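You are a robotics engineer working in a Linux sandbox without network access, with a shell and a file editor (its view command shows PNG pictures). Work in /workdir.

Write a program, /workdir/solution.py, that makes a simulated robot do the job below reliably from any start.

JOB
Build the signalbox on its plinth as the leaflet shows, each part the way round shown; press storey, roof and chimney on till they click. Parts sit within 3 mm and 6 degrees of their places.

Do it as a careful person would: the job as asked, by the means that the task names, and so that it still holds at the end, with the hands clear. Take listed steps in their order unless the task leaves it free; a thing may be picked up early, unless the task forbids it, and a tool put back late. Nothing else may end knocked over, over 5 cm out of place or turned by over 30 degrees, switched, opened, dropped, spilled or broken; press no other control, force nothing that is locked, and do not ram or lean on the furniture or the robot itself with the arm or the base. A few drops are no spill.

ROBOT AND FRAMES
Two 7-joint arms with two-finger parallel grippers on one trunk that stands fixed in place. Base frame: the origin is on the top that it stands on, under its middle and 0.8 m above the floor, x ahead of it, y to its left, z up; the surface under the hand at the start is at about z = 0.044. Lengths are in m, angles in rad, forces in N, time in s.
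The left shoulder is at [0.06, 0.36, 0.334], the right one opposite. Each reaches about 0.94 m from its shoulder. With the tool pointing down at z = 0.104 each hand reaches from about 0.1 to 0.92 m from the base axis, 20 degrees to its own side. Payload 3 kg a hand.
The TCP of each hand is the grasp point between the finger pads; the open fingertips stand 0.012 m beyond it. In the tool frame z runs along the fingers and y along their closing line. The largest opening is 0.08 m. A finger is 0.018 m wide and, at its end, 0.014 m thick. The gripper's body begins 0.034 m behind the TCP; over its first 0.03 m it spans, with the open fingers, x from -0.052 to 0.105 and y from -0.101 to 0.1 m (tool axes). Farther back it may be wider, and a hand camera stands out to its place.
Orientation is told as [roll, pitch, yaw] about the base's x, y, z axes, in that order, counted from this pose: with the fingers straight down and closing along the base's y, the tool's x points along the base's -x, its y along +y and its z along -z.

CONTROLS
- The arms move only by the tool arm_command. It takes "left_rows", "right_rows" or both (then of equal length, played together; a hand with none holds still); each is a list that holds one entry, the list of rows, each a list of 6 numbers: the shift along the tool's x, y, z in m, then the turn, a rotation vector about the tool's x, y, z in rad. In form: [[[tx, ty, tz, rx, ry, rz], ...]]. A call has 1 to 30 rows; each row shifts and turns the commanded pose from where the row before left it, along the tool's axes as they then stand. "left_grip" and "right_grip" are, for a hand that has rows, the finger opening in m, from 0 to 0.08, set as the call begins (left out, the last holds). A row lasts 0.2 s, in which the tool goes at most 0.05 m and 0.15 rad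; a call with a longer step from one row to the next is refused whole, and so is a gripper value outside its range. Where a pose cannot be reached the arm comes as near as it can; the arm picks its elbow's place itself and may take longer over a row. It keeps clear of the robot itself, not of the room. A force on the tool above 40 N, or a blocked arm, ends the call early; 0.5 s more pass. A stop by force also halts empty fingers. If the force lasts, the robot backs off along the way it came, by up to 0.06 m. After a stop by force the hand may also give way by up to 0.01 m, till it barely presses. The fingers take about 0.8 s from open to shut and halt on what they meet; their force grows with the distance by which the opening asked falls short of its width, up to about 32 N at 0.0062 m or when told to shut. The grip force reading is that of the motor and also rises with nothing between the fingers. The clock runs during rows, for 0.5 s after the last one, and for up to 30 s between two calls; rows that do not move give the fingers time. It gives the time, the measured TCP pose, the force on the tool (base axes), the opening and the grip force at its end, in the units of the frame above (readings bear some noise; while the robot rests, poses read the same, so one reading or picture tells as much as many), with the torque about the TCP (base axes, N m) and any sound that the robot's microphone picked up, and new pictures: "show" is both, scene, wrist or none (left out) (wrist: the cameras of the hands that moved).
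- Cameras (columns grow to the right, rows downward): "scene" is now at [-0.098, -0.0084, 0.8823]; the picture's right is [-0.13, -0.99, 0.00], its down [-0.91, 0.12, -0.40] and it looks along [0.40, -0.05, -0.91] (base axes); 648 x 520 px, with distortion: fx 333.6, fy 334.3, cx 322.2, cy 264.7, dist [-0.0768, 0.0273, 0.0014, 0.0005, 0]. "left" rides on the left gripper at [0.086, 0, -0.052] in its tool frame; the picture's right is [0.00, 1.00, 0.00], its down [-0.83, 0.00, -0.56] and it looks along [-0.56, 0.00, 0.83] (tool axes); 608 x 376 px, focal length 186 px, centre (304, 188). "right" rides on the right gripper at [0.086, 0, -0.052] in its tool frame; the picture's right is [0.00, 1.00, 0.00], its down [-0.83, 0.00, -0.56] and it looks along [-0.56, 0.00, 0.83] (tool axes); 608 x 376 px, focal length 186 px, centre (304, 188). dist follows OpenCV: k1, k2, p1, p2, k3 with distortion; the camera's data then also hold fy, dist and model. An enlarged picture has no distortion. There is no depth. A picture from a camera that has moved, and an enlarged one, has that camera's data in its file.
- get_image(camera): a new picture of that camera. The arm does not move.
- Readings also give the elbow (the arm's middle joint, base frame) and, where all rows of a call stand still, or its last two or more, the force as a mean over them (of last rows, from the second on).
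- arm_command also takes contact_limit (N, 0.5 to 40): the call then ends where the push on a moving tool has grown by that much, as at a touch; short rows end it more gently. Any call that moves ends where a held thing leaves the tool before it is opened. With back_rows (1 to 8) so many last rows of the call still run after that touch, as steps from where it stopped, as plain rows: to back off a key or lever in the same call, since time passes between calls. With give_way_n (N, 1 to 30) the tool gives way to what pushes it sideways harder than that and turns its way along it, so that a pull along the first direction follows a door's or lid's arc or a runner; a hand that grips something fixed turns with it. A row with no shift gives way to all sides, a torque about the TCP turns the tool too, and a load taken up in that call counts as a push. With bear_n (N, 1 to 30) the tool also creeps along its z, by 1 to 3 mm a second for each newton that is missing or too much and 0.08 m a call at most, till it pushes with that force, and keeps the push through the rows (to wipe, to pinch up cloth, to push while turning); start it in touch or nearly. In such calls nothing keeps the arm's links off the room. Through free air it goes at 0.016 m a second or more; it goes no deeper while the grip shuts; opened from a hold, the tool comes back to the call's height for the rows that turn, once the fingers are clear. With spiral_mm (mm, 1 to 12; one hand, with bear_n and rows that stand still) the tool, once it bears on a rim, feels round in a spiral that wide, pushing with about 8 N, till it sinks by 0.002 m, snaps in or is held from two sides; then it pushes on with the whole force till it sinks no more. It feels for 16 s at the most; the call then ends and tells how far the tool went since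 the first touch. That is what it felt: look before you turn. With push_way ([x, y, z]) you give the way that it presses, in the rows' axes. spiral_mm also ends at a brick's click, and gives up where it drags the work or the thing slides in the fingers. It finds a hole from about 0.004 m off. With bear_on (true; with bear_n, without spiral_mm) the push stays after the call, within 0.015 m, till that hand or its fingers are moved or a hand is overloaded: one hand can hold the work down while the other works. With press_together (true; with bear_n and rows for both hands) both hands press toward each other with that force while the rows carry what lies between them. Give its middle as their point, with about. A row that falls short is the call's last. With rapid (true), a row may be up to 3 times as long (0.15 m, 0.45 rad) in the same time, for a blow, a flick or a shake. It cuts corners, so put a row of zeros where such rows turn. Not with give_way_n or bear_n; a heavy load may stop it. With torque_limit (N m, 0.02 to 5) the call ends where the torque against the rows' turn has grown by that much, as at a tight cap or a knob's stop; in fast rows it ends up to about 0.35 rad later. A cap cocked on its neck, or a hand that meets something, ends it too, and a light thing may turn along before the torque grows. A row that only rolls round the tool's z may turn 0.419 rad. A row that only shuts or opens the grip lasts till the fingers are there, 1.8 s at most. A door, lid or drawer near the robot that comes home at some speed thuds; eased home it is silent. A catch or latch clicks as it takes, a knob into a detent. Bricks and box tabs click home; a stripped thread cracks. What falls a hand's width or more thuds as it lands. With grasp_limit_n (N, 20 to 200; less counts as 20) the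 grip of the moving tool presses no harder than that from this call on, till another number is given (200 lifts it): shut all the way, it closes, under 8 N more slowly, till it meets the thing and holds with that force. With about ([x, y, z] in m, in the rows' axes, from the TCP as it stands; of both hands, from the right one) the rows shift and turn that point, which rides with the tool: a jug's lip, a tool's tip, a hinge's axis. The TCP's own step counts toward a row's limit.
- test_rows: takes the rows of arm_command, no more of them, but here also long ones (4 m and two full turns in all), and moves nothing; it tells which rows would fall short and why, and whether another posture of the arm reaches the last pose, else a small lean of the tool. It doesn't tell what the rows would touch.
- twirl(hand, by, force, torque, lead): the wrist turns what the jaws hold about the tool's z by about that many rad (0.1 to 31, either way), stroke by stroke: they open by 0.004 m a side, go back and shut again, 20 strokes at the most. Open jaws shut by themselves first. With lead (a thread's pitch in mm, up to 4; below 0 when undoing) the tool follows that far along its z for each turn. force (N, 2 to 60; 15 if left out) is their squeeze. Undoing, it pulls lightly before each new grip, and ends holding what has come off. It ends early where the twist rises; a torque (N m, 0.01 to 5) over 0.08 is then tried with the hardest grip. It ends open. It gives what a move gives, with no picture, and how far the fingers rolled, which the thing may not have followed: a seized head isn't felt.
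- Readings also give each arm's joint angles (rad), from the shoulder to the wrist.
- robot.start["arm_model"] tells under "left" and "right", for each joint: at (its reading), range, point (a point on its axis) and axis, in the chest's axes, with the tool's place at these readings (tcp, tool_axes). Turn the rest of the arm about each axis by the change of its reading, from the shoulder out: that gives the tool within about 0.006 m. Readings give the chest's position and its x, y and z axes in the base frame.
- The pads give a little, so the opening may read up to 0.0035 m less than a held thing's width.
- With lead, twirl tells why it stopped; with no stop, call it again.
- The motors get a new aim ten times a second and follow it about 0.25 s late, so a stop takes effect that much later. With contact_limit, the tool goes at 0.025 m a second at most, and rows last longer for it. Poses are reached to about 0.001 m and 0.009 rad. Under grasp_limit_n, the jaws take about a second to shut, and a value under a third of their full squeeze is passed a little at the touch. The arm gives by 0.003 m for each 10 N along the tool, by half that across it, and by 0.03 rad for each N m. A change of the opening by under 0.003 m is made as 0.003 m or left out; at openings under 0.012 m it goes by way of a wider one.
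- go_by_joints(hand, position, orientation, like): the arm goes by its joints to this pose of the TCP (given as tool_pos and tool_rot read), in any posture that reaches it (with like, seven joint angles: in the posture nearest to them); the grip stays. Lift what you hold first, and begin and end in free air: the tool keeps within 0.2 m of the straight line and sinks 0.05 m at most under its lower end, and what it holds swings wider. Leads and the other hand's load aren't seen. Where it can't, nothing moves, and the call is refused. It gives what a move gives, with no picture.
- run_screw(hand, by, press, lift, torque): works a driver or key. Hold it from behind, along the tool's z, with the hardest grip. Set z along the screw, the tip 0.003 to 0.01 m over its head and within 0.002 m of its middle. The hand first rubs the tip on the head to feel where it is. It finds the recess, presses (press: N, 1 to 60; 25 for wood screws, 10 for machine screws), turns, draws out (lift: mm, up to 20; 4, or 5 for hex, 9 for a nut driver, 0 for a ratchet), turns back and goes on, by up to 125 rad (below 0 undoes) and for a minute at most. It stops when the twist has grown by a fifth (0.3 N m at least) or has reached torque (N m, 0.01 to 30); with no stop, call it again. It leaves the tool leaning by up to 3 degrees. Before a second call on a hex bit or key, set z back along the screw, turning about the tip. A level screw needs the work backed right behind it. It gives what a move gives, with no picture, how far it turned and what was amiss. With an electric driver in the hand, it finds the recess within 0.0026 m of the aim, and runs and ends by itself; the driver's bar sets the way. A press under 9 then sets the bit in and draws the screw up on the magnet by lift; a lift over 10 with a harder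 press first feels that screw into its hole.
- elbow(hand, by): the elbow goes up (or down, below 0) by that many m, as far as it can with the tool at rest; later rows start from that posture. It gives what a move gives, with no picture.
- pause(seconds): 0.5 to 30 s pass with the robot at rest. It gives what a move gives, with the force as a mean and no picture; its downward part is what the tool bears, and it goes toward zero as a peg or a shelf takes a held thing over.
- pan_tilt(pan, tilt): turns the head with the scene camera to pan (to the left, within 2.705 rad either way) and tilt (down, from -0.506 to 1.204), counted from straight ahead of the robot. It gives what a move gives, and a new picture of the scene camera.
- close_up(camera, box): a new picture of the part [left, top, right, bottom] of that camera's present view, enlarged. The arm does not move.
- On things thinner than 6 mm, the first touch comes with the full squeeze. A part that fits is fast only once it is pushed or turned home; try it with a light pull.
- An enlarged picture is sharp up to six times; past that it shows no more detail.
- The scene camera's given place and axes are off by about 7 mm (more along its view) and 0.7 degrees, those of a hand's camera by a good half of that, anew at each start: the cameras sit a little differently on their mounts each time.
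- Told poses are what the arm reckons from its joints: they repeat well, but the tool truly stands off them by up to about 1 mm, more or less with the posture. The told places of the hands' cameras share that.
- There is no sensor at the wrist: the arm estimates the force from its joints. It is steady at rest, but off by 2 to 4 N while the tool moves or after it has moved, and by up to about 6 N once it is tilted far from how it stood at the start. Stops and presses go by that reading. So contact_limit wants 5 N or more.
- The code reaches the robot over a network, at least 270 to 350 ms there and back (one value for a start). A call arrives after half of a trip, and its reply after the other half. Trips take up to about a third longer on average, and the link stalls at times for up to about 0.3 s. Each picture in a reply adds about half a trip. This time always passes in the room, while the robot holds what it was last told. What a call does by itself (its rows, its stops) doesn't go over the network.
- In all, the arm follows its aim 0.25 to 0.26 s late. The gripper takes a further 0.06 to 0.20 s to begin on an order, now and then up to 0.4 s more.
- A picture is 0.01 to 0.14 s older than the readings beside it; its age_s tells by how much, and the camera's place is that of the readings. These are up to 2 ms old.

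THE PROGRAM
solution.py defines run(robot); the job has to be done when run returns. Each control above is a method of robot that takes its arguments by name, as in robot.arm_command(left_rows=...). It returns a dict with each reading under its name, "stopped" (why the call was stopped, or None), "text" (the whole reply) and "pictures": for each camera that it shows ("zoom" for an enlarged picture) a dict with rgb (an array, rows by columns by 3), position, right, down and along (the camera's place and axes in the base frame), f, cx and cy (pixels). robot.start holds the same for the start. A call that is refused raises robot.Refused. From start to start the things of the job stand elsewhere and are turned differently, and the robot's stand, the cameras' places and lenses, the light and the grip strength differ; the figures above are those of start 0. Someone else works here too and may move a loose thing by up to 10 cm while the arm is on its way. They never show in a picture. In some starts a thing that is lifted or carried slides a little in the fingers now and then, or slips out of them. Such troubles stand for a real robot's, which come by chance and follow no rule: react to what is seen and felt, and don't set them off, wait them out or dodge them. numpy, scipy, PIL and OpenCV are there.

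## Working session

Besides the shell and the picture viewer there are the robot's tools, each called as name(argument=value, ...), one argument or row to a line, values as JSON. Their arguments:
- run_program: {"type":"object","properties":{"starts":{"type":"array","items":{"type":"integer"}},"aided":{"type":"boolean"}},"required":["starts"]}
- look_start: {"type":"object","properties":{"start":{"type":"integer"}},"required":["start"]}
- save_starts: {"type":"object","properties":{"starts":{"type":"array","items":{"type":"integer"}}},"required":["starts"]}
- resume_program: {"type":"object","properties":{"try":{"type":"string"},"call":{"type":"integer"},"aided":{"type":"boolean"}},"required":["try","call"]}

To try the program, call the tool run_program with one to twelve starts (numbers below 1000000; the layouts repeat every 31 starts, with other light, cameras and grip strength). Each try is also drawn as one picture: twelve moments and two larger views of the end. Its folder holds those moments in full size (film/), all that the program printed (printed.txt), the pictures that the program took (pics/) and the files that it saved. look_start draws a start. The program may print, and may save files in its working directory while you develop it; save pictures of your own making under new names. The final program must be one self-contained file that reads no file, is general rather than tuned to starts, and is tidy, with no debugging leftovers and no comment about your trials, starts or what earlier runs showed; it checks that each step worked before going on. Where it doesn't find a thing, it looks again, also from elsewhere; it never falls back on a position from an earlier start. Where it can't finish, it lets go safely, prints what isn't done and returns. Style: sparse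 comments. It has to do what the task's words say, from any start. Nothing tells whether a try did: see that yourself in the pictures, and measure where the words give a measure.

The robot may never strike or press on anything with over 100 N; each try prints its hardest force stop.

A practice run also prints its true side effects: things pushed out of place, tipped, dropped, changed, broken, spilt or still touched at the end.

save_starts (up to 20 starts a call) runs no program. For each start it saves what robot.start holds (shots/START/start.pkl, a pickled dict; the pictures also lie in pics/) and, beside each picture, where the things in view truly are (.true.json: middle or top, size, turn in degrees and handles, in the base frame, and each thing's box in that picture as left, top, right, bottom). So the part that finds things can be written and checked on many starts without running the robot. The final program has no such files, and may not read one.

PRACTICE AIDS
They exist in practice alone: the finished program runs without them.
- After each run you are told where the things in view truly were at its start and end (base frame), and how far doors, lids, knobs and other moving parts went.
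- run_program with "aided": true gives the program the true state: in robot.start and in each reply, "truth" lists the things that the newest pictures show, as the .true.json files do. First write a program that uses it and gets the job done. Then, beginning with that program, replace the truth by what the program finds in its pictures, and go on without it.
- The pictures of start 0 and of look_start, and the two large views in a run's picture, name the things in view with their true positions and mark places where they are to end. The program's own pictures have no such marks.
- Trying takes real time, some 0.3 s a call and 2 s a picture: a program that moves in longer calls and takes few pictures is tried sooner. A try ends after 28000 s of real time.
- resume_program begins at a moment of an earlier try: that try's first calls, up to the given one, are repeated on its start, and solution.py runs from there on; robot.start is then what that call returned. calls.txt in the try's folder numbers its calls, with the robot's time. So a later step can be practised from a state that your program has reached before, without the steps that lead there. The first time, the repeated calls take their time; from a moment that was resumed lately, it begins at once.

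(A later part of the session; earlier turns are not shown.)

run_program(
  starts=[125,141,154,149],
  aided=true,
)

```text
start 125: the program ran to its end; ended at 887 s after 308 calls; force stops 0; side effects: none; picture: runs/024_start125/film.png
truly, at the start (base frame, m): long blind wall middle [0.497, 0.21, 0.044], turned -90.0 degrees; short blind wall middle [0.407, 0.21, 0.044], turned -90.0 degrees; door wall middle [0.362, 0.21, 0.044], turned -90.0 degrees; window wall middle [0.452, 0.21, 0.044], turned -90.0 degrees; plank floor middle [0.179, 0.252, 0.018], turned 53.0 degrees; lever frame middle [0.17, -0.296, 0.02], turned -78.0 degrees; black model heater middle [0.257, -0.36, 0.036], turned -90.0 degrees; green staircase middle [0.296, -0.286, 0.046], turned -17.0 degrees; glazed storey middle [0.16, 0.036, 0.028], turned -81.0 degrees; slate roof middle [0.169, -0.118, 0.021], turned -88.0 degrees; brick chimney middle [0.313, -0.474, 0.022], turned 68.0 degrees; stick push rod middle [0.655, -0.467, 0.261], turned to 0.0 degrees (shut 0.0, open 80.0); digger stick middle [0.629, -0.462, 0.229], turned to -0.0 degrees (shut 0.0, open 28.0); servo horn middle [0.626, -0.475, 0.238], turned to -0.0 degrees (shut 0.0, open 80.0); stick servo horn middle [0.661, -0.47, 0.237], turned to -0.0 degrees (shut 0.0, open 80.0); servo push rod middle [0.612, -0.472, 0.214], turned to 0.0 degrees (shut 0.0, open 80.0)
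truly, at the end (base frame, m): long blind wall middle [0.455, 0.031, 0.054], turned 90.0 degrees; short blind wall middle [0.438, 0.121, 0.023], turned -155.0 degrees; door wall middle [0.362, 0.21, 0.044], turned -90.0 degrees; window wall middle [0.452, 0.21, 0.044], turned -90.0 degrees; plank floor middle [0.179, 0.252, 0.018], turned 53.0 degrees; lever frame middle [0.17, -0.296, 0.02], turned -78.0 degrees; black model heater middle [0.257, -0.36, 0.036], turned -90.0 degrees; green staircase middle [0.296, -0.286, 0.046], turned -17.0 degrees; glazed storey middle [0.16, 0.036, 0.028], turned -81.0 degrees; slate roof middle [0.169, -0.118, 0.021], turned -88.0 degrees; brick chimney middle [0.313, -0.473, 0.022], turned 68.0 degrees; stone plinth middle [0.429, 0.018, 0.049], turned -90.0 degrees; signalbox kit board middle [0.367, -0.12, 0.015], turned -90.0 degrees; yellow wagon fourth wheelset middle [0.594, -0.059, 0.024], turned to -0.0 degrees (shut 0.0, open 360.0); tied bundle of pipes middle [0.577, -0.166, 0.072], turned -90.0 degrees; pipe with the small wire loop middle [0.613, -0.155, 0.071], turned -90.0 degrees
truly, parts that move: stick push rod turns from 0 (shut) to 80 (open) degrees: 0 at the start, 0 to 0 on the way, 0 at the end; digger stick turns from 0 (shut) to 28 (open) degrees: -0 at the start, -0 to -0 on the way, -0 at the end; servo horn turns from 0 (shut) to 80 (open) degrees: -0 at the start, -0 to -0 on the way, -0 at the end; stick servo horn turns from 0 (shut) to 80 (open) degrees: -0 at the start, -0 to -0 on the way, -0 at the end; servo push rod turns from 0 (shut) to 80 (open) degrees: 0 at the start, 0 to 0 on the way, 0 at the end; yellow wagon fourth wheelset turns from 0 (shut) to 360 (open) degrees: -0 at the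 start, -0 to -0 on the way, -0 at the end; bucket link turns from 0 (shut) to 80 (open) degrees: 0 at the start, 0 to 0 on the way, 0 at the end; bucket rocker turns from 0 (shut) to 80 (open) degrees: -0 at the start, -0 to -0 on the way, -0 at the end
['short blind wall', 'long blind wall', 'storey', 'window wall', 'floor', 'roof']
190s test drop long blind wall [0.48 0.12 0.12]
416s test drop short blind wall [0.41 0.13 0.18]
py", line 2335, in build
    self.advance(part)
    ~~~~~~~~~~~~^^^^^^
  File "solution.py", line 2425, in advance
    if part.tries > 9: raise KeyError('too many tries: ' + part.name)
                       ^^^^^^^^^^^^^^^^^^^^^^^^^^^^^^^^^^^^^^^^^^^^^^
KeyError: 'too many tries: short blind wall'

886s cpu 288 fitted 1

start 141: the program ran to its end; ended at 427 s after 133 calls; force stops 0; side effects: none; picture: runs/024_start141/film.png
truly, at the start (base frame, m): long blind wall middle [0.447, 0.31, 0.044], turned -90.0 degrees; short blind wall middle [0.357, 0.31, 0.044], turned -90.0 degrees; door wall middle [0.312, 0.31, 0.044], turned -90.0 degrees; window wall middle [0.402, 0.31, 0.044], turned -90.0 degrees; plank floor middle [0.248, 0.36, 0.023], turned 79.0 degrees; lever frame middle [0.253, -0.116, 0.034], turned 128.0 degrees; black model heater middle [0.207, -0.26, 0.036], turned -90.0 degrees; green staircase middle [0.122, -0.011, 0.032], turned -163.0 degrees; glazed storey middle [0.26, 0.169, 0.042], turned -5.0 degrees; slate roof middle [0.115, -0.162, 0.021], turned 81.0 degrees; brick chimney middle [0.262, -0.386, 0.022], turned 54.0 degrees; tied bundle of pipes middle [0.527, -0.067, 0.072], turned -90.0 degrees; pipe with the small wire loop middle [0.563, -0.055, 0.071], turned -90.0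 degrees; model yard hut middle [0.641, -0.036, 0.075], turned -90.0 degrees; yellow wagon middle [0.544, -0.072, 0.04], turned -90.0 degrees; model goods shed middle [0.705, -0.101, 0.085], turned -90.0 degrees
truly, at the end (base frame, m): long blind wall middle [0.457, 0.193, 0.02], turned -74.0 degrees; short blind wall middle [0.357, 0.31, 0.044], turned -90.0 degrees; door wall middle [0.312, 0.31, 0.044], turned -90.0 degrees; window wall middle [0.402, 0.31, 0.044], turned -90.0 degrees; plank floor middle [0.248, 0.36, 0.023], turned 79.0 degrees; lever frame middle [0.253, -0.116, 0.034], turned 128.0 degrees; black model heater middle [0.207, -0.26, 0.036], turned -90.0 degrees; green staircase middle [0.122, -0.011, 0.032], turned -163.0 degrees; glazed storey middle [0.26, 0.169, 0.042], turned -5.0 degrees; slate roof middle [0.115, -0.162, 0.021], turned 81.0 degrees; brick chimney middle [0.262, -0.386, 0.022], turned 54.0 degrees; stone plinth middle [0.379, 0.118, 0.049], turned -90.0 degrees; yellow wagon fourth wheelset middle [0.544, 0.041, 0.024], turned to -0.0 degrees (shut 0.0, open 360.0); pipe with the small wire loop middle [0.563, -0.055, 0.071], turned -90.0 degrees; tied bundle of pipes middle [0.527, -0.067, 0.072], turned -90.0 degrees; model yard hut middle [0.641, -0.036, 0.075], turned -90.0 degrees
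truly, parts that move: yellow wagon fourth wheelset turns from 0 (shut) to 360 (open) degrees: -0 at the start, -0 to -0 on the way, -0 at the end; stick push rod turns from 0 (shut) to 80 (open) degrees: 0 at the start, 0 to 0 on the way, 0 at the end; digger stick turns from 0 (shut) to 28 (open) degrees: -0 at the start, -0 to -0 on the way, -0 at the end; stick servo horn turns from 0 (shut) to 80 (open) degrees: -0 at the start, -0 to -0 on the way, -0 at the end; bucket link turns from 0 (shut) to 80 (open) degrees: 0 at the start, 0 to 0 on the way, 0 at the end; servo push rod turns from 0 (shut) to 80 (open) degrees: 0 at the start, 0 to 0 on the way, 0 at the end; bucket rocker turns from 0 (shut) to 80 (open) degrees: -0 at the start, -0 to -0 on the way, -0 at the end
['heater', 'storey', 'stairs', 'door wall', 'long blind wall', 'window wall']
195s test drop long blind wall [0.42 0.2  0.15]
232s the long blind wall lies where no hand can take it
261s the long blind wall lies where no hand can take it
288s the long blind wall lies where no hand can take it
.py", line 2335, in build
    self.advance(part)
    ~~~~~~~~~~~~^^^^^^
  File "solution.py", line 2425, in advance
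    if part.tries > 9: raise KeyError('too many tries: ' + part.name)
                       ^^^^^^^^^^^^^^^^^^^^^^^^^^^^^^^^^^^^^^^^^^^^^^
KeyError: 'too many tries: long blind wall'

423s cpu 156 fitted 0

start 154: the program ran to its end; ended at 380 s after 131 calls; force stops 0; side effects: none; picture: runs/024_start154/film.png
truly, at the start (base frame, m): long blind wall middle [0.497, 0.26, 0.044], turned -90.0 degrees; short blind wall middle [0.407, 0.26, 0.044], turned -90.0 degrees; door wall middle [0.362, 0.26, 0.044], turned -90.0 degrees; window wall middle [0.452, 0.26, 0.044], turned -90.0 degrees; plank floor middle [0.179, -0.059, 0.013], turned 93.0 degrees; lever frame middle [0.171, -0.26, 0.006], turned 89.0 degrees; black model heater middle [0.257, -0.31, 0.036], turned -90.0 degrees; green staircase middle [0.158, 0.106, 0.032], turned -20.0 degrees; glazed storey middle [0.315, 0.126, 0.042], turned 77.0 degrees; slate roof middle [0.186, 0.218, 0.027], turned 179.0 degrees; brick chimney middle [0.304, -0.336, 0.022], turned 28.0 degrees; leaflet middle [0.44, -0.257, 0.147], turned -90.0 degrees; digger stick middle [0.629, -0.412, 0.229], turned to -0.0 degrees (shut 0.0, open 28.0); stick push rod middle [0.655, -0.417, 0.261], turned to 0.0 degrees (shut 0.0, open 80.0); bucket rocker middle [0.603, -0.405, 0.184], turned to -0.0 degrees (shut 0.0, open 80.0); servo push rod middle [0.612, -0.422, 0.214], turned to 0.0 degrees (shut 0.0, open 80.0)
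truly, at the end (base frame, m): long blind wall middle [0.522, 0.141, 0.016], turned -83.0 degrees; short blind wall middle [0.407, 0.26, 0.044], turned -90.0 degrees; door wall middle [0.362, 0.26, 0.044], turned -90.0 degrees; window wall middle [0.452, 0.26, 0.044], turned -90.0 degrees; plank floor middle [0.179, -0.059, 0.013], turned 93.0 degrees; lever frame middle [0.171, -0.26, 0.006], turned 89.0 degrees; black model heater middle [0.257, -0.31, 0.036], turned -90.0 degrees; green staircase middle [0.158, 0.106, 0.032], turned -20.0 degrees; glazed storey middle [0.315, 0.126, 0.042], turned 77.0 degrees; slate roof middle [0.186, 0.218, 0.027], turned 179.0 degrees; brick chimney middle [0.304, -0.336, 0.022], turned 28.0 degrees; yellow wagon fourth wheelset middle [0.594, -0.009, 0.024], turned to -0.0 degrees (shut 0.0, open 360.0); stone plinth middle [0.429, 0.068, 0.049], turned -90.0 degrees; pipe with the small wire loop middle [0.613, -0.105, 0.071], turned -90.0 degrees; tied bundle of pipes middle [0.577, -0.116, 0.072], turned -90.0 degrees; model yard hut middle [0.691, -0.086, 0.075], turned -90.0 degrees
truly, parts that move: digger stick turns from 0 (shut) to 28 (open) degrees: -0 at the start, -0 to -0 on the way, -0 at the end; stick push rod turns from 0 (shut) to 80 (open) degrees: 0 at the start, 0 to 0 on the way, 0 at the end; bucket rocker turns from 0 (shut) to 80 (open) degrees: -0 at the start, -0 to -0 on the way, -0 at the end; servo push rod turns from 0 (shut) to 80 (open) degrees: 0 at the start, 0 to 0 on the way, 0 at the end; yellow wagon fourth wheelset turns from 0 (shut) to 360 (open) degrees: -0 at the start, -0 to -0 on the way, -0 at the end; bucket link turns from 0 (shut) to 80 (open) degrees: 0 at the start, 0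 to 0 on the way, 0 at the end; yellow wagon third wheelset turns from 0 (shut) to 360 (open) degrees: -0 at the start, -0 to -0 on the way, -0 at the end
['roof', 'window wall', 'storey', 'stairs', 'short blind wall', 'long blind wall']
197s test drop long blind wall [0.48 0.16 0.19]
229s the long blind wall lies where no hand can take it
252s the long blind wall lies where no hand can take it
273s the long blind wall lies where no hand can take it
.py", line 2335, in build
    self.advance(part)
    ~~~~~~~~~~~~^^^^^^
  File "solution.py", line 2425, in advance
    if part.tries > 9: raise KeyError('too many tries: ' + part.name)
                       ^^^^^^^^^^^^^^^^^^^^^^^^^^^^^^^^^^^^^^^^^^^^^^
KeyError: 'too many tries: long blind wall'

376s cpu 143 fitted 0

start 149: the program ran to its end; ended at 1697 s after 742 calls; force stops 0; side effects: sb heater is still touched; picture: runs/024_start149/film.png
truly, at the start (base frame, m): long blind wall middle [0.497, 0.26, 0.044], turned -90.0 degrees; short blind wall middle [0.407, 0.26, 0.044], turned -90.0 degrees; door wall middle [0.362, 0.26, 0.044], turned -90.0 degrees; window wall middle [0.452, 0.26, 0.044], turned -90.0 degrees; plank floor middle [0.288, 0.339, 0.021], turned -107.0 degrees; lever frame middle [0.182, -0.313, 0.02], turned 92.0 degrees; black model heater middle [0.256, -0.455, 0.036], turned -52.0 degrees; green staircase middle [0.181, -0.22, 0.032], turned 163.0 degrees; glazed storey middle [0.209, 0.08, 0.042], turned -179.0 degrees; slate roof middle [0.242, -0.069, 0.031], turned 148.0 degrees; brick chimney middle [0.29, -0.292, 0.022], turned 79.0 degrees; leaflet middle [0.44, -0.257, 0.147], turned -90.0 degrees; tied bundle of pipes middle [0.577, -0.116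, 0.072], turned -90.0 degrees; digger stick middle [0.629, -0.412, 0.229], turned to -0.0 degrees (shut 0.0, open 28.0); servo push rod middle [0.612, -0.422, 0.214], turned to 0.0 degrees (shut 0.0, open 80.0); servo horn middle [0.626, -0.425, 0.238], turned to -0.0 degrees (shut 0.0, open 80.0)
truly, at the end (base frame, m): long blind wall middle [0.456, 0.08, 0.054], turned 90.0 degrees; short blind wall middle [0.43, 0.029, 0.054], turned 180.0 degrees; door wall middle [0.43, 0.133, 0.054], turned 180.0 degrees; window wall middle [0.403, 0.081, 0.054], turned -90.0 degrees; plank floor middle [0.429, 0.081, 0.088], turned 90.0 degrees; lever frame middle [0.182, -0.313, 0.02], turned 92.0 degrees; black model heater middle [0.439, 0.118, 0.124], turned -92.0 degrees; green staircase middle [0.181, -0.22, 0.032], turned 163.0 degrees; glazed storey middle [0.199, 0.08, 0.041], turned -178.0 degrees; slate roof middle [0.242, -0.069, 0.031], turned 148.0 degrees; brick chimney middle [0.29, -0.291, 0.022], turned 79.0 degrees; stone plinth middle [0.43, 0.069, 0.049], turned -90.0 degrees; yellow wagon fourth wheelset middle [0.594, -0.009, 0.024], turned to -0.0 degrees (shut 0.0, open 360.0); signalbox kit board middle [0.367, -0.07, 0.015], turned -90.0 degrees; yellow wagon third wheelset middle [0.594, -0.061, 0.024], turned to -0.0 degrees (shut 0.0, open 360.0); tied bundle of pipes middle [0.577, -0.116, 0.072], turned -90.0 degrees
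truly, parts that move: digger stick turns from 0 (shut) to 28 (open) degrees: -0 at the start, -0 to -0 on the way, -0 at the end; servo push rod turns from 0 (shut) to 80 (open) degrees: 0 at the start, 0 to 0 on the way, 0 at the end; servo horn turns from 0 (shut) to 80 (open) degrees: -0 at the start, -0 to -0 on the way, -0 at the end; stick push rod turns from 0 (shut) to 80 (open) degrees: 0 at the start, 0 to 0 on the way, 0 at the end; yellow wagon fourth wheelset turns from 0 (shut) to 360 (open) degrees: -0 at the start, -0 to -0 on the way, -0 at the end; yellow wagon third wheelset turns from 0 (shut) to 360 (open) degrees: -0 at the start, -0 to -0 on the way, -0 at the end; red wagon third wheelset turns from 0 (shut) to 360 (open) degrees: 0 at the start, 0 to 0 on the way, 0 at the end; digger boom turns from 0 (shut) to 24 (open) degrees: -0 at the start, -0 to -0 on the way, -0 at the end
['floor', 'door wall', 'short blind wall', 'roof', 'stairs', 'lever frame']
179s the long blind wall has slid in the fingers
282s test drop short blind wall [0.41 0.18 0.16]
510s test drop door wall [0.39 0.2  0.09]
697s test drop floor [0.41 0.12 0.13]
"solution.py", line 2335, in build
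    self.advance(part)
    ~~~~~~~~~~~~^^^^^^
  File "solution.py", line 2425, in advance
    if part.tries > 9: raise KeyError('too many tries: ' + part.name)
                       ^^^^^^^^^^^^^^^^^^^^^^^^^^^^^^^^^^^^^^^^^^^^^^
KeyError: 'too many tries: heater'

1697s cpu 229 fitted 5
```

```bash
cd /workdir && wc -l src/*.py && ls runs | tail -20
```

```text
   201 src/a_geom.py
   198 src/b_arm.py
   347 src/c_vision.py
   331 src/d_motion.py
   181 src/e_parts.py
   331 src/f_bench.py
   122 src/g_grasp.py
   254 src/h_plan.py
   398 src/i_build.py
  2363 total
020_start36
020_start38
020_start39
020_start41
020_start45
020_start46
020_start51
020_start61
021_start40
022_start36
023_start100
023_start103
023_start108
023_start110
023_start112
023_start96
024_start125
024_start141
024_start149
024_start154
```

```bash
cd /workdir && cat src/a_geom.py src/b_arm.py
```

```text
import collections
import contextlib
import copy
import itertools

import cv2
import numpy as np
from scipy.spatial import ConvexHull
from scipy.spatial.transform import Rotation

MM = 1e-3
DEG = np.pi / 180
UP = np.array([0.0, 0.0, 1.0])
DOWN = np.diag([-1.0, 1.0, -1.0, 1.0])


# ---------------------------------------------------------------- poses

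def unit(v):
    return v / np.maximum(np.linalg.norm(v, axis=-1, keepdims=True), 1e-12)


def pose(p=(0, 0, 0), turn=(0, 0, 0)):
    T = np.eye(4)
    T[:3, :3] = Rotation.from_rotvec(turn).as_matrix()
    T[:3, 3] = p
    return T


def shift(x=0.0, y=0.0, z=0.0):
    T = np.eye(4)
    T[:3, 3] = x, y, z
    return T


def standing_at(points):
    poses = np.tile(np.eye(4), (len(points), 1, 1))
    poses[:, :3, 3] = points
    return poses


def raised(T, height):
    return shift(z=height) @ T


def rot_x(a):
    return pose(turn=(a, 0, 0))


def rot_y(a):
    return pose(turn=(0, a, 0))


def rot_z(a):
    return pose(turn=(0, 0, a))


def inv(T):
    return np.linalg.inv(T)


def apply(T, p):
    return np.asarray(p) @ T[:3, :3].T + T[:3, 3]


def turn_of(T):
    return Rotation.from_matrix(T[..., :3, :3]).as_rotvec()


def gap(A, B):
    return np.linalg.norm(A[:3, 3] - B[:3, 3]), np.linalg.norm(turn_of(inv(A) @ B))


def nudge(T, step):
    """Shift T by step[:3] and turn it about its own origin by step[3:], in outer axes."""
    out = pose(turn=step[3:]) @ T
    out[:3, 3] = T[:3, 3] + step[:3]
    return out


def offset(A, B):
    """The step that nudges A onto B."""
    return np.r_[B[:3, 3] - A[:3, 3], turn_of(B @ inv(A))]


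def blend(A, B, s):
    return nudge(A, s * offset(A, B))


def heading(T):
    return np.arctan2(T[1, 0], T[0, 0])


# ---------------------------------------------------------------- shapes

GREEN, BRICK, BLACK, SLATE, CREAM, WOOD, BUSY, PLAIN, STEEL = range(9)


def block(xs, ys, zs, colour):
    return np.array(list(itertools.product(xs, ys, zs)), float), colour


def rod(x, y, radii, zs, colour, sides=16):
    a = (np.arange(sides) + 0.5) * 2 * np.pi / sides
    rings = [np.c_[x + r * np.cos(a), y + r * np.sin(a), np.full(sides, z)]
             for r, z in zip(np.broadcast_to(radii, 2), zs)]
    return np.vstack(rings), colour


def rim(xs, ys, zs, width, colour):
    (x0, x1), (y0, y1) = xs, ys
    return [block(xs, (y0, y0 + width), zs, colour), block(xs, (y1 - width, y1), zs, colour),
            block((x0, x0 + width), (y0 + width, y1 - width), zs, colour),
            block((x1 - width, x1), (y0 + width, y1 - width), zs, colour)]


def mirrored(pieces, sx=(1, -1), sy=(1, -1)):
    return [(v * (a, b, 1), colour) for a in sx for b in sy for v, colour in pieces]


def sphere(n):
    z, a = 1 - (2 * np.arange(n) + 1) / n, np.arange(n) * np.pi * (3 - np.sqrt(5))
    return np.c_[np.sqrt(1 - z * z) * np.cos(a), np.sqrt(1 - z * z) * np.sin(a), z]


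OUTLOOKS = sphere(240)


class Shape:
    """A union of coloured convex pieces (given in mm), with sample points on its edges and faces."""

    def __init__(self, pieces, spacing=3.0):
        random = np.random.default_rng(0)
        planes, edges, triangles = [], [], []
        for corners, _ in pieces:
            hull = ConvexHull(corners)
            faces = hull.equations
            triangles.append(np.concatenate([corners[hull.simplices] * MM, faces[:, None, :3]], 1))
            faces = faces[[i for i, f in enumerate(faces) if not (np.abs(faces[:i] - f).max(1) < 1e-6).any()]]
            planes.append(faces * (1, 1, 1, MM))
            on = np.abs(corners @ faces[:, :3].T + faces[:, 3]) < 1e-6
            for i, j in zip(*np.nonzero(np.triu(on.astype(int) @ on.T == 2, 1))):
                run = corners[j] - corners[i]
                n = int(np.linalg.norm(run) / spacing + random.random())
                edges += [np.r_[(corners[i] + run * (k + 0.5) / n) * MM, unit(run), faces[on[i] & on[j], :3].ravel()]
                          for k in range(n)]
        self.planes = np.vstack(planes)
        self.first = np.cumsum([0] + [len(p) for p in planes[:-1]])
        self.colours = np.array([colour for _, colour in pieces])
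        self.corners = np.vstack([v for v, _ in pieces]) * MM
        self.corners = self.corners[ConvexHull(self.corners).vertices]
        self.centre = (self.corners.min(0) + self.corners.max(0)) / 2
        self.radius = np.linalg.norm(self.corners - self.centre, axis=1).max()
        edges = random.permutation(np.array(edges))
        self.points, self.runs, self.normal_a, self.normal_b = np.split(edges[self._are_real(edges)], 4, axis=1)
        self.smooth = (self.normal_a * self.normal_b).sum(1) > 0.85
        self._scatter_spots(np.vstack(triangles), random)
        eyes = self.centre + max(0.25, 2 * self.radius) * OUTLOOKS
        self.edge_shows = np.array([self.edges_seen(eye, 400) for eye in eyes])
        self.spot_shows = np.array([self.unhidden(eye, self.spots) for eye in eyes])

    def _scatter_spots(self, triangles, random):
        a, b, c, normals = triangles.transpose(1, 0, 2)
        area = np.linalg.norm(np.cross(b - a, c - a), axis=1)
        k = random.choice(len(area), 4000, p=area / area.sum())
        spots = np.einsum('nk,nkj->nj', random.dirichlet((1, 1, 1), len(k)), triangles[k, :3])
        colour = self.colours[self.piece_at(spots - 0.01 * MM * normals[k])]
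        bare = (self.piece_at(spots + 0.05 * MM * normals[k]) < 0) & (colour < PLAIN)
        order = np.argsort(random.random(bare.sum()) * np.sqrt(np.bincount(colour[bare])[colour[bare]]))[:200]
        self.spots, self.spot_colours = spots[bare][order], colour[bare][order]

    def piece_at(self, p):
        inside = np.maximum.reduceat(p @ self.planes[:, :3].T + self.planes[:, 3], self.first, axis=1) < 0
        return np.where(inside.any(1), len(self.first) - 1 - inside[:, ::-1].argmax(1), -1)

    def _are_real(self, edges):
        """Drop edges that are buried, or are seams in a flat face of one colour."""
        u = edges[:, 6:9]
        v = np.cross(edges[:, 3:6], u)
        ring = np.array([self.piece_at(edges[:, :3] + 0.1 * MM * (np.cos(a) * u + np.sin(a) * v))
                         for a in (np.arange(24) + 0.5) * np.pi / 12])
        filled = (ring >= 0).sum(0)
        colour = self.colours[ring]
        mixed = np.where(ring >= 0, colour, 99).min(0) != np.where(ring >= 0, colour, -1).max(0)
        smooth = (edges[:, 6:9] * edges[:, 9:]).sum(1) > 0.85
        return (filled > 0) & (filled < 24) & ((filled != 12) | mixed | smooth)

    def unhidden(self, eye, points):
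        start = (eye @ self.planes[:, :3].T + self.planes[:, 3]).astype(np.float32)
        rate = ((points - eye) @ self.planes[:, :3].T).astype(np.float32)
        rate[rate == 0] = 1e-12
        t = -start / rate
        enter = np.maximum.reduceat(np.where(rate < 0, t, -np.inf), self.first, axis=1)
        leave = np.minimum.reduceat(np.where(rate > 0, t, np.inf), self.first, axis=1)
        hit = np.where(enter < leave - 1e-5, enter, np.inf).min(1)
        return (1 - hit) * np.linalg.norm(points - eye, axis=1) < 0.3 * MM

    def edges_seen(self, eye, count=None):
        part = slice(count)
        facing_a, facing_b = (((eye - self.points[part]) * n[part]).sum(1) > 0 for n in (self.normal_a, self.normal_b))
        return self.unhidden(eye, self.points[part]) & np.where(self.smooth[part], facing_a != facing_b, facing_a | facing_b)


# ---------------------------------------------------------------- collision boxes

def solid(xs, ys, zs, T=np.eye(4)):
    """An oriented box (given in mm) as one row: centre, axes, half sizes."""
    span = np.array([xs, ys, zs]) * MM
    return np.r_[apply(T, span.mean(1)), T[:3, :3].ravel(), np.abs(span[:, 1] - span[:, 0]) / 2]


def split(boxes):
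    return boxes[..., :3], boxes[..., 3:12].reshape(*boxes.shape[:-1], 3, 3), boxes[..., 12:]


def carried(T, boxes):
    c, R, h = split(np.asarray(boxes))
    turn = T[..., None, :3, :3]
    c = (turn @ c[..., None])[..., 0] + T[..., None, :3, 3]
    return np.concatenate([c, (turn @ R).reshape(*c.shape[:-1], 9), np.broadcast_to(h, c.shape)], -1)


def point_distance(points, boxes):
    c, R, h = split(boxes)
    local = points @ R.transpose(1, 0, 2).reshape(3, -1) - np.einsum('bi,bij->bj', c, R).ravel()
    out = np.abs(local.reshape(*points.shape[:-1], len(boxes), 3)) - h
    return np.sqrt((np.maximum(out, 0) ** 2).sum(-1)) + np.minimum(out.max(-1), 0)


def separation(moving, fixed, enough=0.03):
    """Least separating-axis gap between each set of moving boxes and the fixed boxes."""
    least = np.full(len(moving), enough)
    if not len(fixed):
        return least
    reach = np.linalg.norm(moving[..., 12:], axis=-1)[..., None]
    n, i, j = np.nonzero(point_distance(moving[..., :3], fixed) < reach + enough)
    (ca, Ra, ha), (cb, Rb, hb) = split(moving[n, i]), split(fixed[j])
    R = Ra.transpose(0, 2, 1) @ Rb
    t = ((cb - ca)[:, None] @ Ra)[:, 0]
    A = np.abs(R)
    gaps = [np.abs(t) - ha - (A @ hb[..., None])[..., 0],
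            np.abs((t[:, None] @ R)[:, 0]) - hb - (ha[:, None] @ A)[:, 0]]
    p, q = [1, 2, 0], [2, 0, 1]
    for k, u, v in zip(range(3), p, q):
        length = np.sqrt(np.maximum(1 - R[:, k] ** 2, 0))
        apart = (np.abs(t[:, [v]] * R[:, u] - t[:, [u]] * R[:, v]) - ha[:, [u]] * A[:, v] - ha[:, [v]] * A[:, u]
                 - hb[:, p] * A[:, k][:, q] - hb[:, q] * A[:, k][:, p])
        gaps.append(np.where(length > 0.02, apart / np.maximum(length, 0.02), -1))
    np.minimum.at(least, n, np.hstack(gaps).max(1))
    return least


NOTHING = np.zeros((0, 15))
PALM = np.array([
    solid((-20, 20), (-102, 102), (-108, -34)),
    solid((-53, -20), (-18, 18), (-80, -40)),
    solid((-14, 14), (-15, 15), (-14, 14), shift(0.092, 0, -0.064) @ rot_y(-34 * DEG)),
    solid((-32, 32), (-6, 6), (-6, 6), shift(0.056, 0, -0.084) @ rot_y(-20 * DEG)),
    solid((-45, 45), (-45, 45), (-160, -96)),
    solid((-12, 12), (-104, 104), (-128, -108)),
    solid((-75, -20), (-75, 75), (-150, -108)),
])


def finger_boxes(width):
    w = width / MM / 2
    return np.array([box for s in (1, -1) for box in (
        solid((-9, 9), (s * w, s * (w + 14.5)), (-8, 12)),
        solid((-10, 10), (s * (w + 6), s * (w + 21)), (-18, -8)),
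        solid((-10.5, 10.5), (s * (w + 6), s * (w + 27)), (-34, -18)))])


def hand_boxes(width):
    return np.vstack([PALM, finger_boxes(width)])


ROBOT_BOXES = np.array(
    [solid((-70, 50), (-50, 50), (0, 130)), solid((-25, 25), (-25, 25), (100, 950), rot_y(-9 * DEG))]
    + [box for y in (360, -360) for box in (solid((-100, 135), (y - 95, y + 95), (0, 35)),
                                            solid((-70, 130), (y - 72, y + 72), (0, 150)),
                                            solid((-5, 125), (y - 65, y + 65), (0, 280)))])
PEDESTAL_AXES = np.array([solid((60, 60), (y, y), (60, 140)) for y in (360, -360)])


# ---------------------------------------------------------------- arm kinematics

def turn_between(axis, u, v):
    return np.arctan2(np.cross(u, v) @ axis, (u * v).sum(-1) - (u @ axis) * (v @ axis))


def two_turns(outer, inner, u, v, side):
    """Angles about two axes at right angles that take u to v, and whether there are any."""
    along_outer, along_inner = v @ outer, u @ inner
    rest = (v * v).sum(-1) - along_outer ** 2 - along_inner ** 2
    between = (np.multiply.outer(along_outer, outer) + np.multiply.outer(along_inner, inner)
               + np.multiply.outer(side * np.sqrt(np.abs(rest)), np.cross(outer, inner)))
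    return turn_between(outer, between, v), turn_between(inner, u, between), rest > 0


class Kinematics:
    def __init__(self, model, chest):
        self.zero = np.array(model['at'])
        self.low, self.high = np.array(model['range']).T
        self.axes = unit(np.array(model['axis']))
        self.points = np.array(model['point']) + chest
        self.tool = np.eye(4)
        self.tool[:3, :3] = Rotation.from_matrix(np.array(model['tool_axes']).T).as_matrix()
        self.tool[:3, 3] = np.array(model['tcp']) + chest
        self.cross = np.array([np.cross(np.eye(3), a) for a in self.axes])
        self._place_balls()

    def _place_balls(self):
        shoulder, _, upper, elbow, wrist = self.points[:5]
        a = self.axes
        fore = a[4] * np.sign(a[4] @ (wrist - elbow))
        balls = [(0, shoulder + s * 0.06 * a[1], 0.072) for s in (1, -1)]
        balls += [(1, shoulder + s * (upper - shoulder), 0.062) for s in (0.35, 0.6, 0.85)]
        balls += [(2, elbow + s * 0.055 * a[3], 0.068) for s in (1, -1)]
        balls += [(4, wrist - back * fore - out * a[5], r) for back, out, r in (
            (0.34, 0, 0.062), (0.28, 0, 0.062), (0.21, 0, 0.06), (0.14, 0.04, 0.05),
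            (0.07, 0.07, 0.045), (0, 0.07, 0.058), (0, 0, 0.055))]
        balls += [(5, apply(self.tool, (0, 0, z)), 0.05) for z in (-0.19, -0.25)]
        balls += [(5, (wrist + apply(self.tool, (0, 0, -0.21))) / 2, 0.055)]
        self.arm_balls = len(balls)
        balls += [(6, apply(self.tool, p), r) for p, r in (
            ((0, 0, -0.135), 0.06), ((0, 0, -0.07), 0.055), ((0, 0.07, -0.075), 0.048),
            ((0, -0.07, -0.075), 0.048), ((0.09, 0, -0.065), 0.028),
            ((0, 0.04, -0.008), 0.03), ((0, -0.04, -0.008), 0.03))]
        self.ball_link, self.ball_at, self.ball_size = (np.array(x) for x in zip(*balls))

    def spin(self, joint, angles):
        t, K = np.asarray(angles)[:, None, None], self.cross[joint]
        return np.eye(3) + np.sin(t) * K + (1 - np.cos(t)) * (K @ K)

    def frames(self, q):
        t = (np.atleast_2d(q) - self.zero)[..., None, None]
        G = np.zeros((len(t), 7, 4, 4))
        G[..., :3, :3] = np.eye(3) + np.sin(t) * self.cross + (1 - np.cos(t)) * (self.cross @ self.cross)
        G[..., :3, 3] = self.points - (G[..., :3, :3] @ self.points[..., None])[..., 0]
        G[..., 3, 3] = 1
        for i in range(1, 7):
            G[:, i] = G[:, i - 1] @ G[:, i]
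        return G

    def forward(self, q):
        return self.frames(q)[:, 6] @ self.tool

    def balls(self, q):
        G = self.frames(q)[:, self.ball_link]
        return (G[..., :3, :3] @ self.ball_at[..., None])[..., 0] + G[..., :3, 3]

    def follow(self, goals, q, steps=6):
        """Postures that the arm comes to when it moves from q to nearby tool poses, and whether it gets there."""
        q = q + np.zeros((len(goals), 1))
        for k in range(steps + 1):
            G = self.frames(q)
            T = G[:, 6] @ self.tool
            error = np.c_[goals[:, :3, 3] - T[:, :3, 3],
                          0.3 * turn_of(goals[:, :3, :3] @ T[:, :3, :3].transpose(0, 2, 1))]
            if k == steps:
                return q, np.linalg.norm(error, axis=1) < 0.001
            axes = (G[..., :3, :3] @ self.axes[..., None])[..., 0]
            points = (G[..., :3, :3] @ self.points[..., None])[..., 0] + G[..., :3, 3]
            Jt = np.concatenate([np.cross(axes, T[:, None, :3, 3] - points), 0.3 * axes], 2)
            step = (Jt @ np.linalg.solve(Jt.transpose(0, 2, 1) @ Jt + 1e-4 * np.eye(6), error[..., None]))[..., 0]
            q += step / np.maximum(1, np.abs(step).max(1, keepdims=True) / 0.25)
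            q = np.clip(q, self.low + 0.03, self.high - 0.03)

    def postures(self, goals, rolls=40):
        """All postures for a batch of tool poses, over a sweep of the last joint: which pose, and joint angles."""
        a, p = self.axes, self.points
        shoulder, elbow, wrist = p[0], p[3], p[4]
        which = np.repeat(np.arange(len(goals)), rolls)
        t7 = np.tile(np.linspace(self.low[6] + 0.1, self.high[6] - 0.1, rolls), len(goals)) - self.zero[6]
        G = (goals @ inv(self.tool))[which]
        R6 = G[:, :3, :3] @ self.spin(6, -t7)
        to_shoulder = shoulder - (R6 @ (wrist - p[6]) + G[:, :3, :3] @ p[6] + G[:, :3, 3])
        fore, upper = wrist - elbow, shoulder - elbow
        bend = (fore @ fore + upper @ upper - (to_shoulder ** 2).sum(1)) / (2 * np.sqrt((fore @ fore) * (upper @ upper)))
        now = turn_between(a[3], fore, upper)
        t4 = now - np.sign(now) * np.arccos(np.clip(bend, -1, 1))
        R4 = self.spin(3, t4)
        found = []
        for side in (1, -1):
            t5, t6, fits = two_turns(a[4], a[5], (to_shoulder[:, None] @ R6)[:, 0], upper @ R4 - fore, side)
            R3 = R6 @ (R4 @ self.spin(4, t5) @ self.spin(5, t6)).transpose(0, 2, 1)
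            for flip in (1, -1):
                t1, t2, _ = two_turns(a[0], a[1], a[2], R3 @ a[2], flip)
                rest = (self.spin(0, t1) @ self.spin(1, t2)).transpose(0, 2, 1) @ R3
                q = self.zero + np.c_[t1, t2, turn_between(a[2], a[1], rest @ a[1]), t4, t5, t6, t7]
                middle = (self.low + self.high) / 2
                q = (q - middle + np.pi) % (2 * np.pi) + middle - np.pi
                good = fits & (np.abs(bend) < 1) & (self.slack(q) > 0.05) & (np.abs(q[:, 2]) < 2.0)
                found.append(np.c_[which, q][good])
        found = np.vstack(found)
        return found[:, 0].astype(int), found[:, 1:]

    def slack(self, q):
        return np.minimum(q - self.low, self.high - q).min(-1)
```

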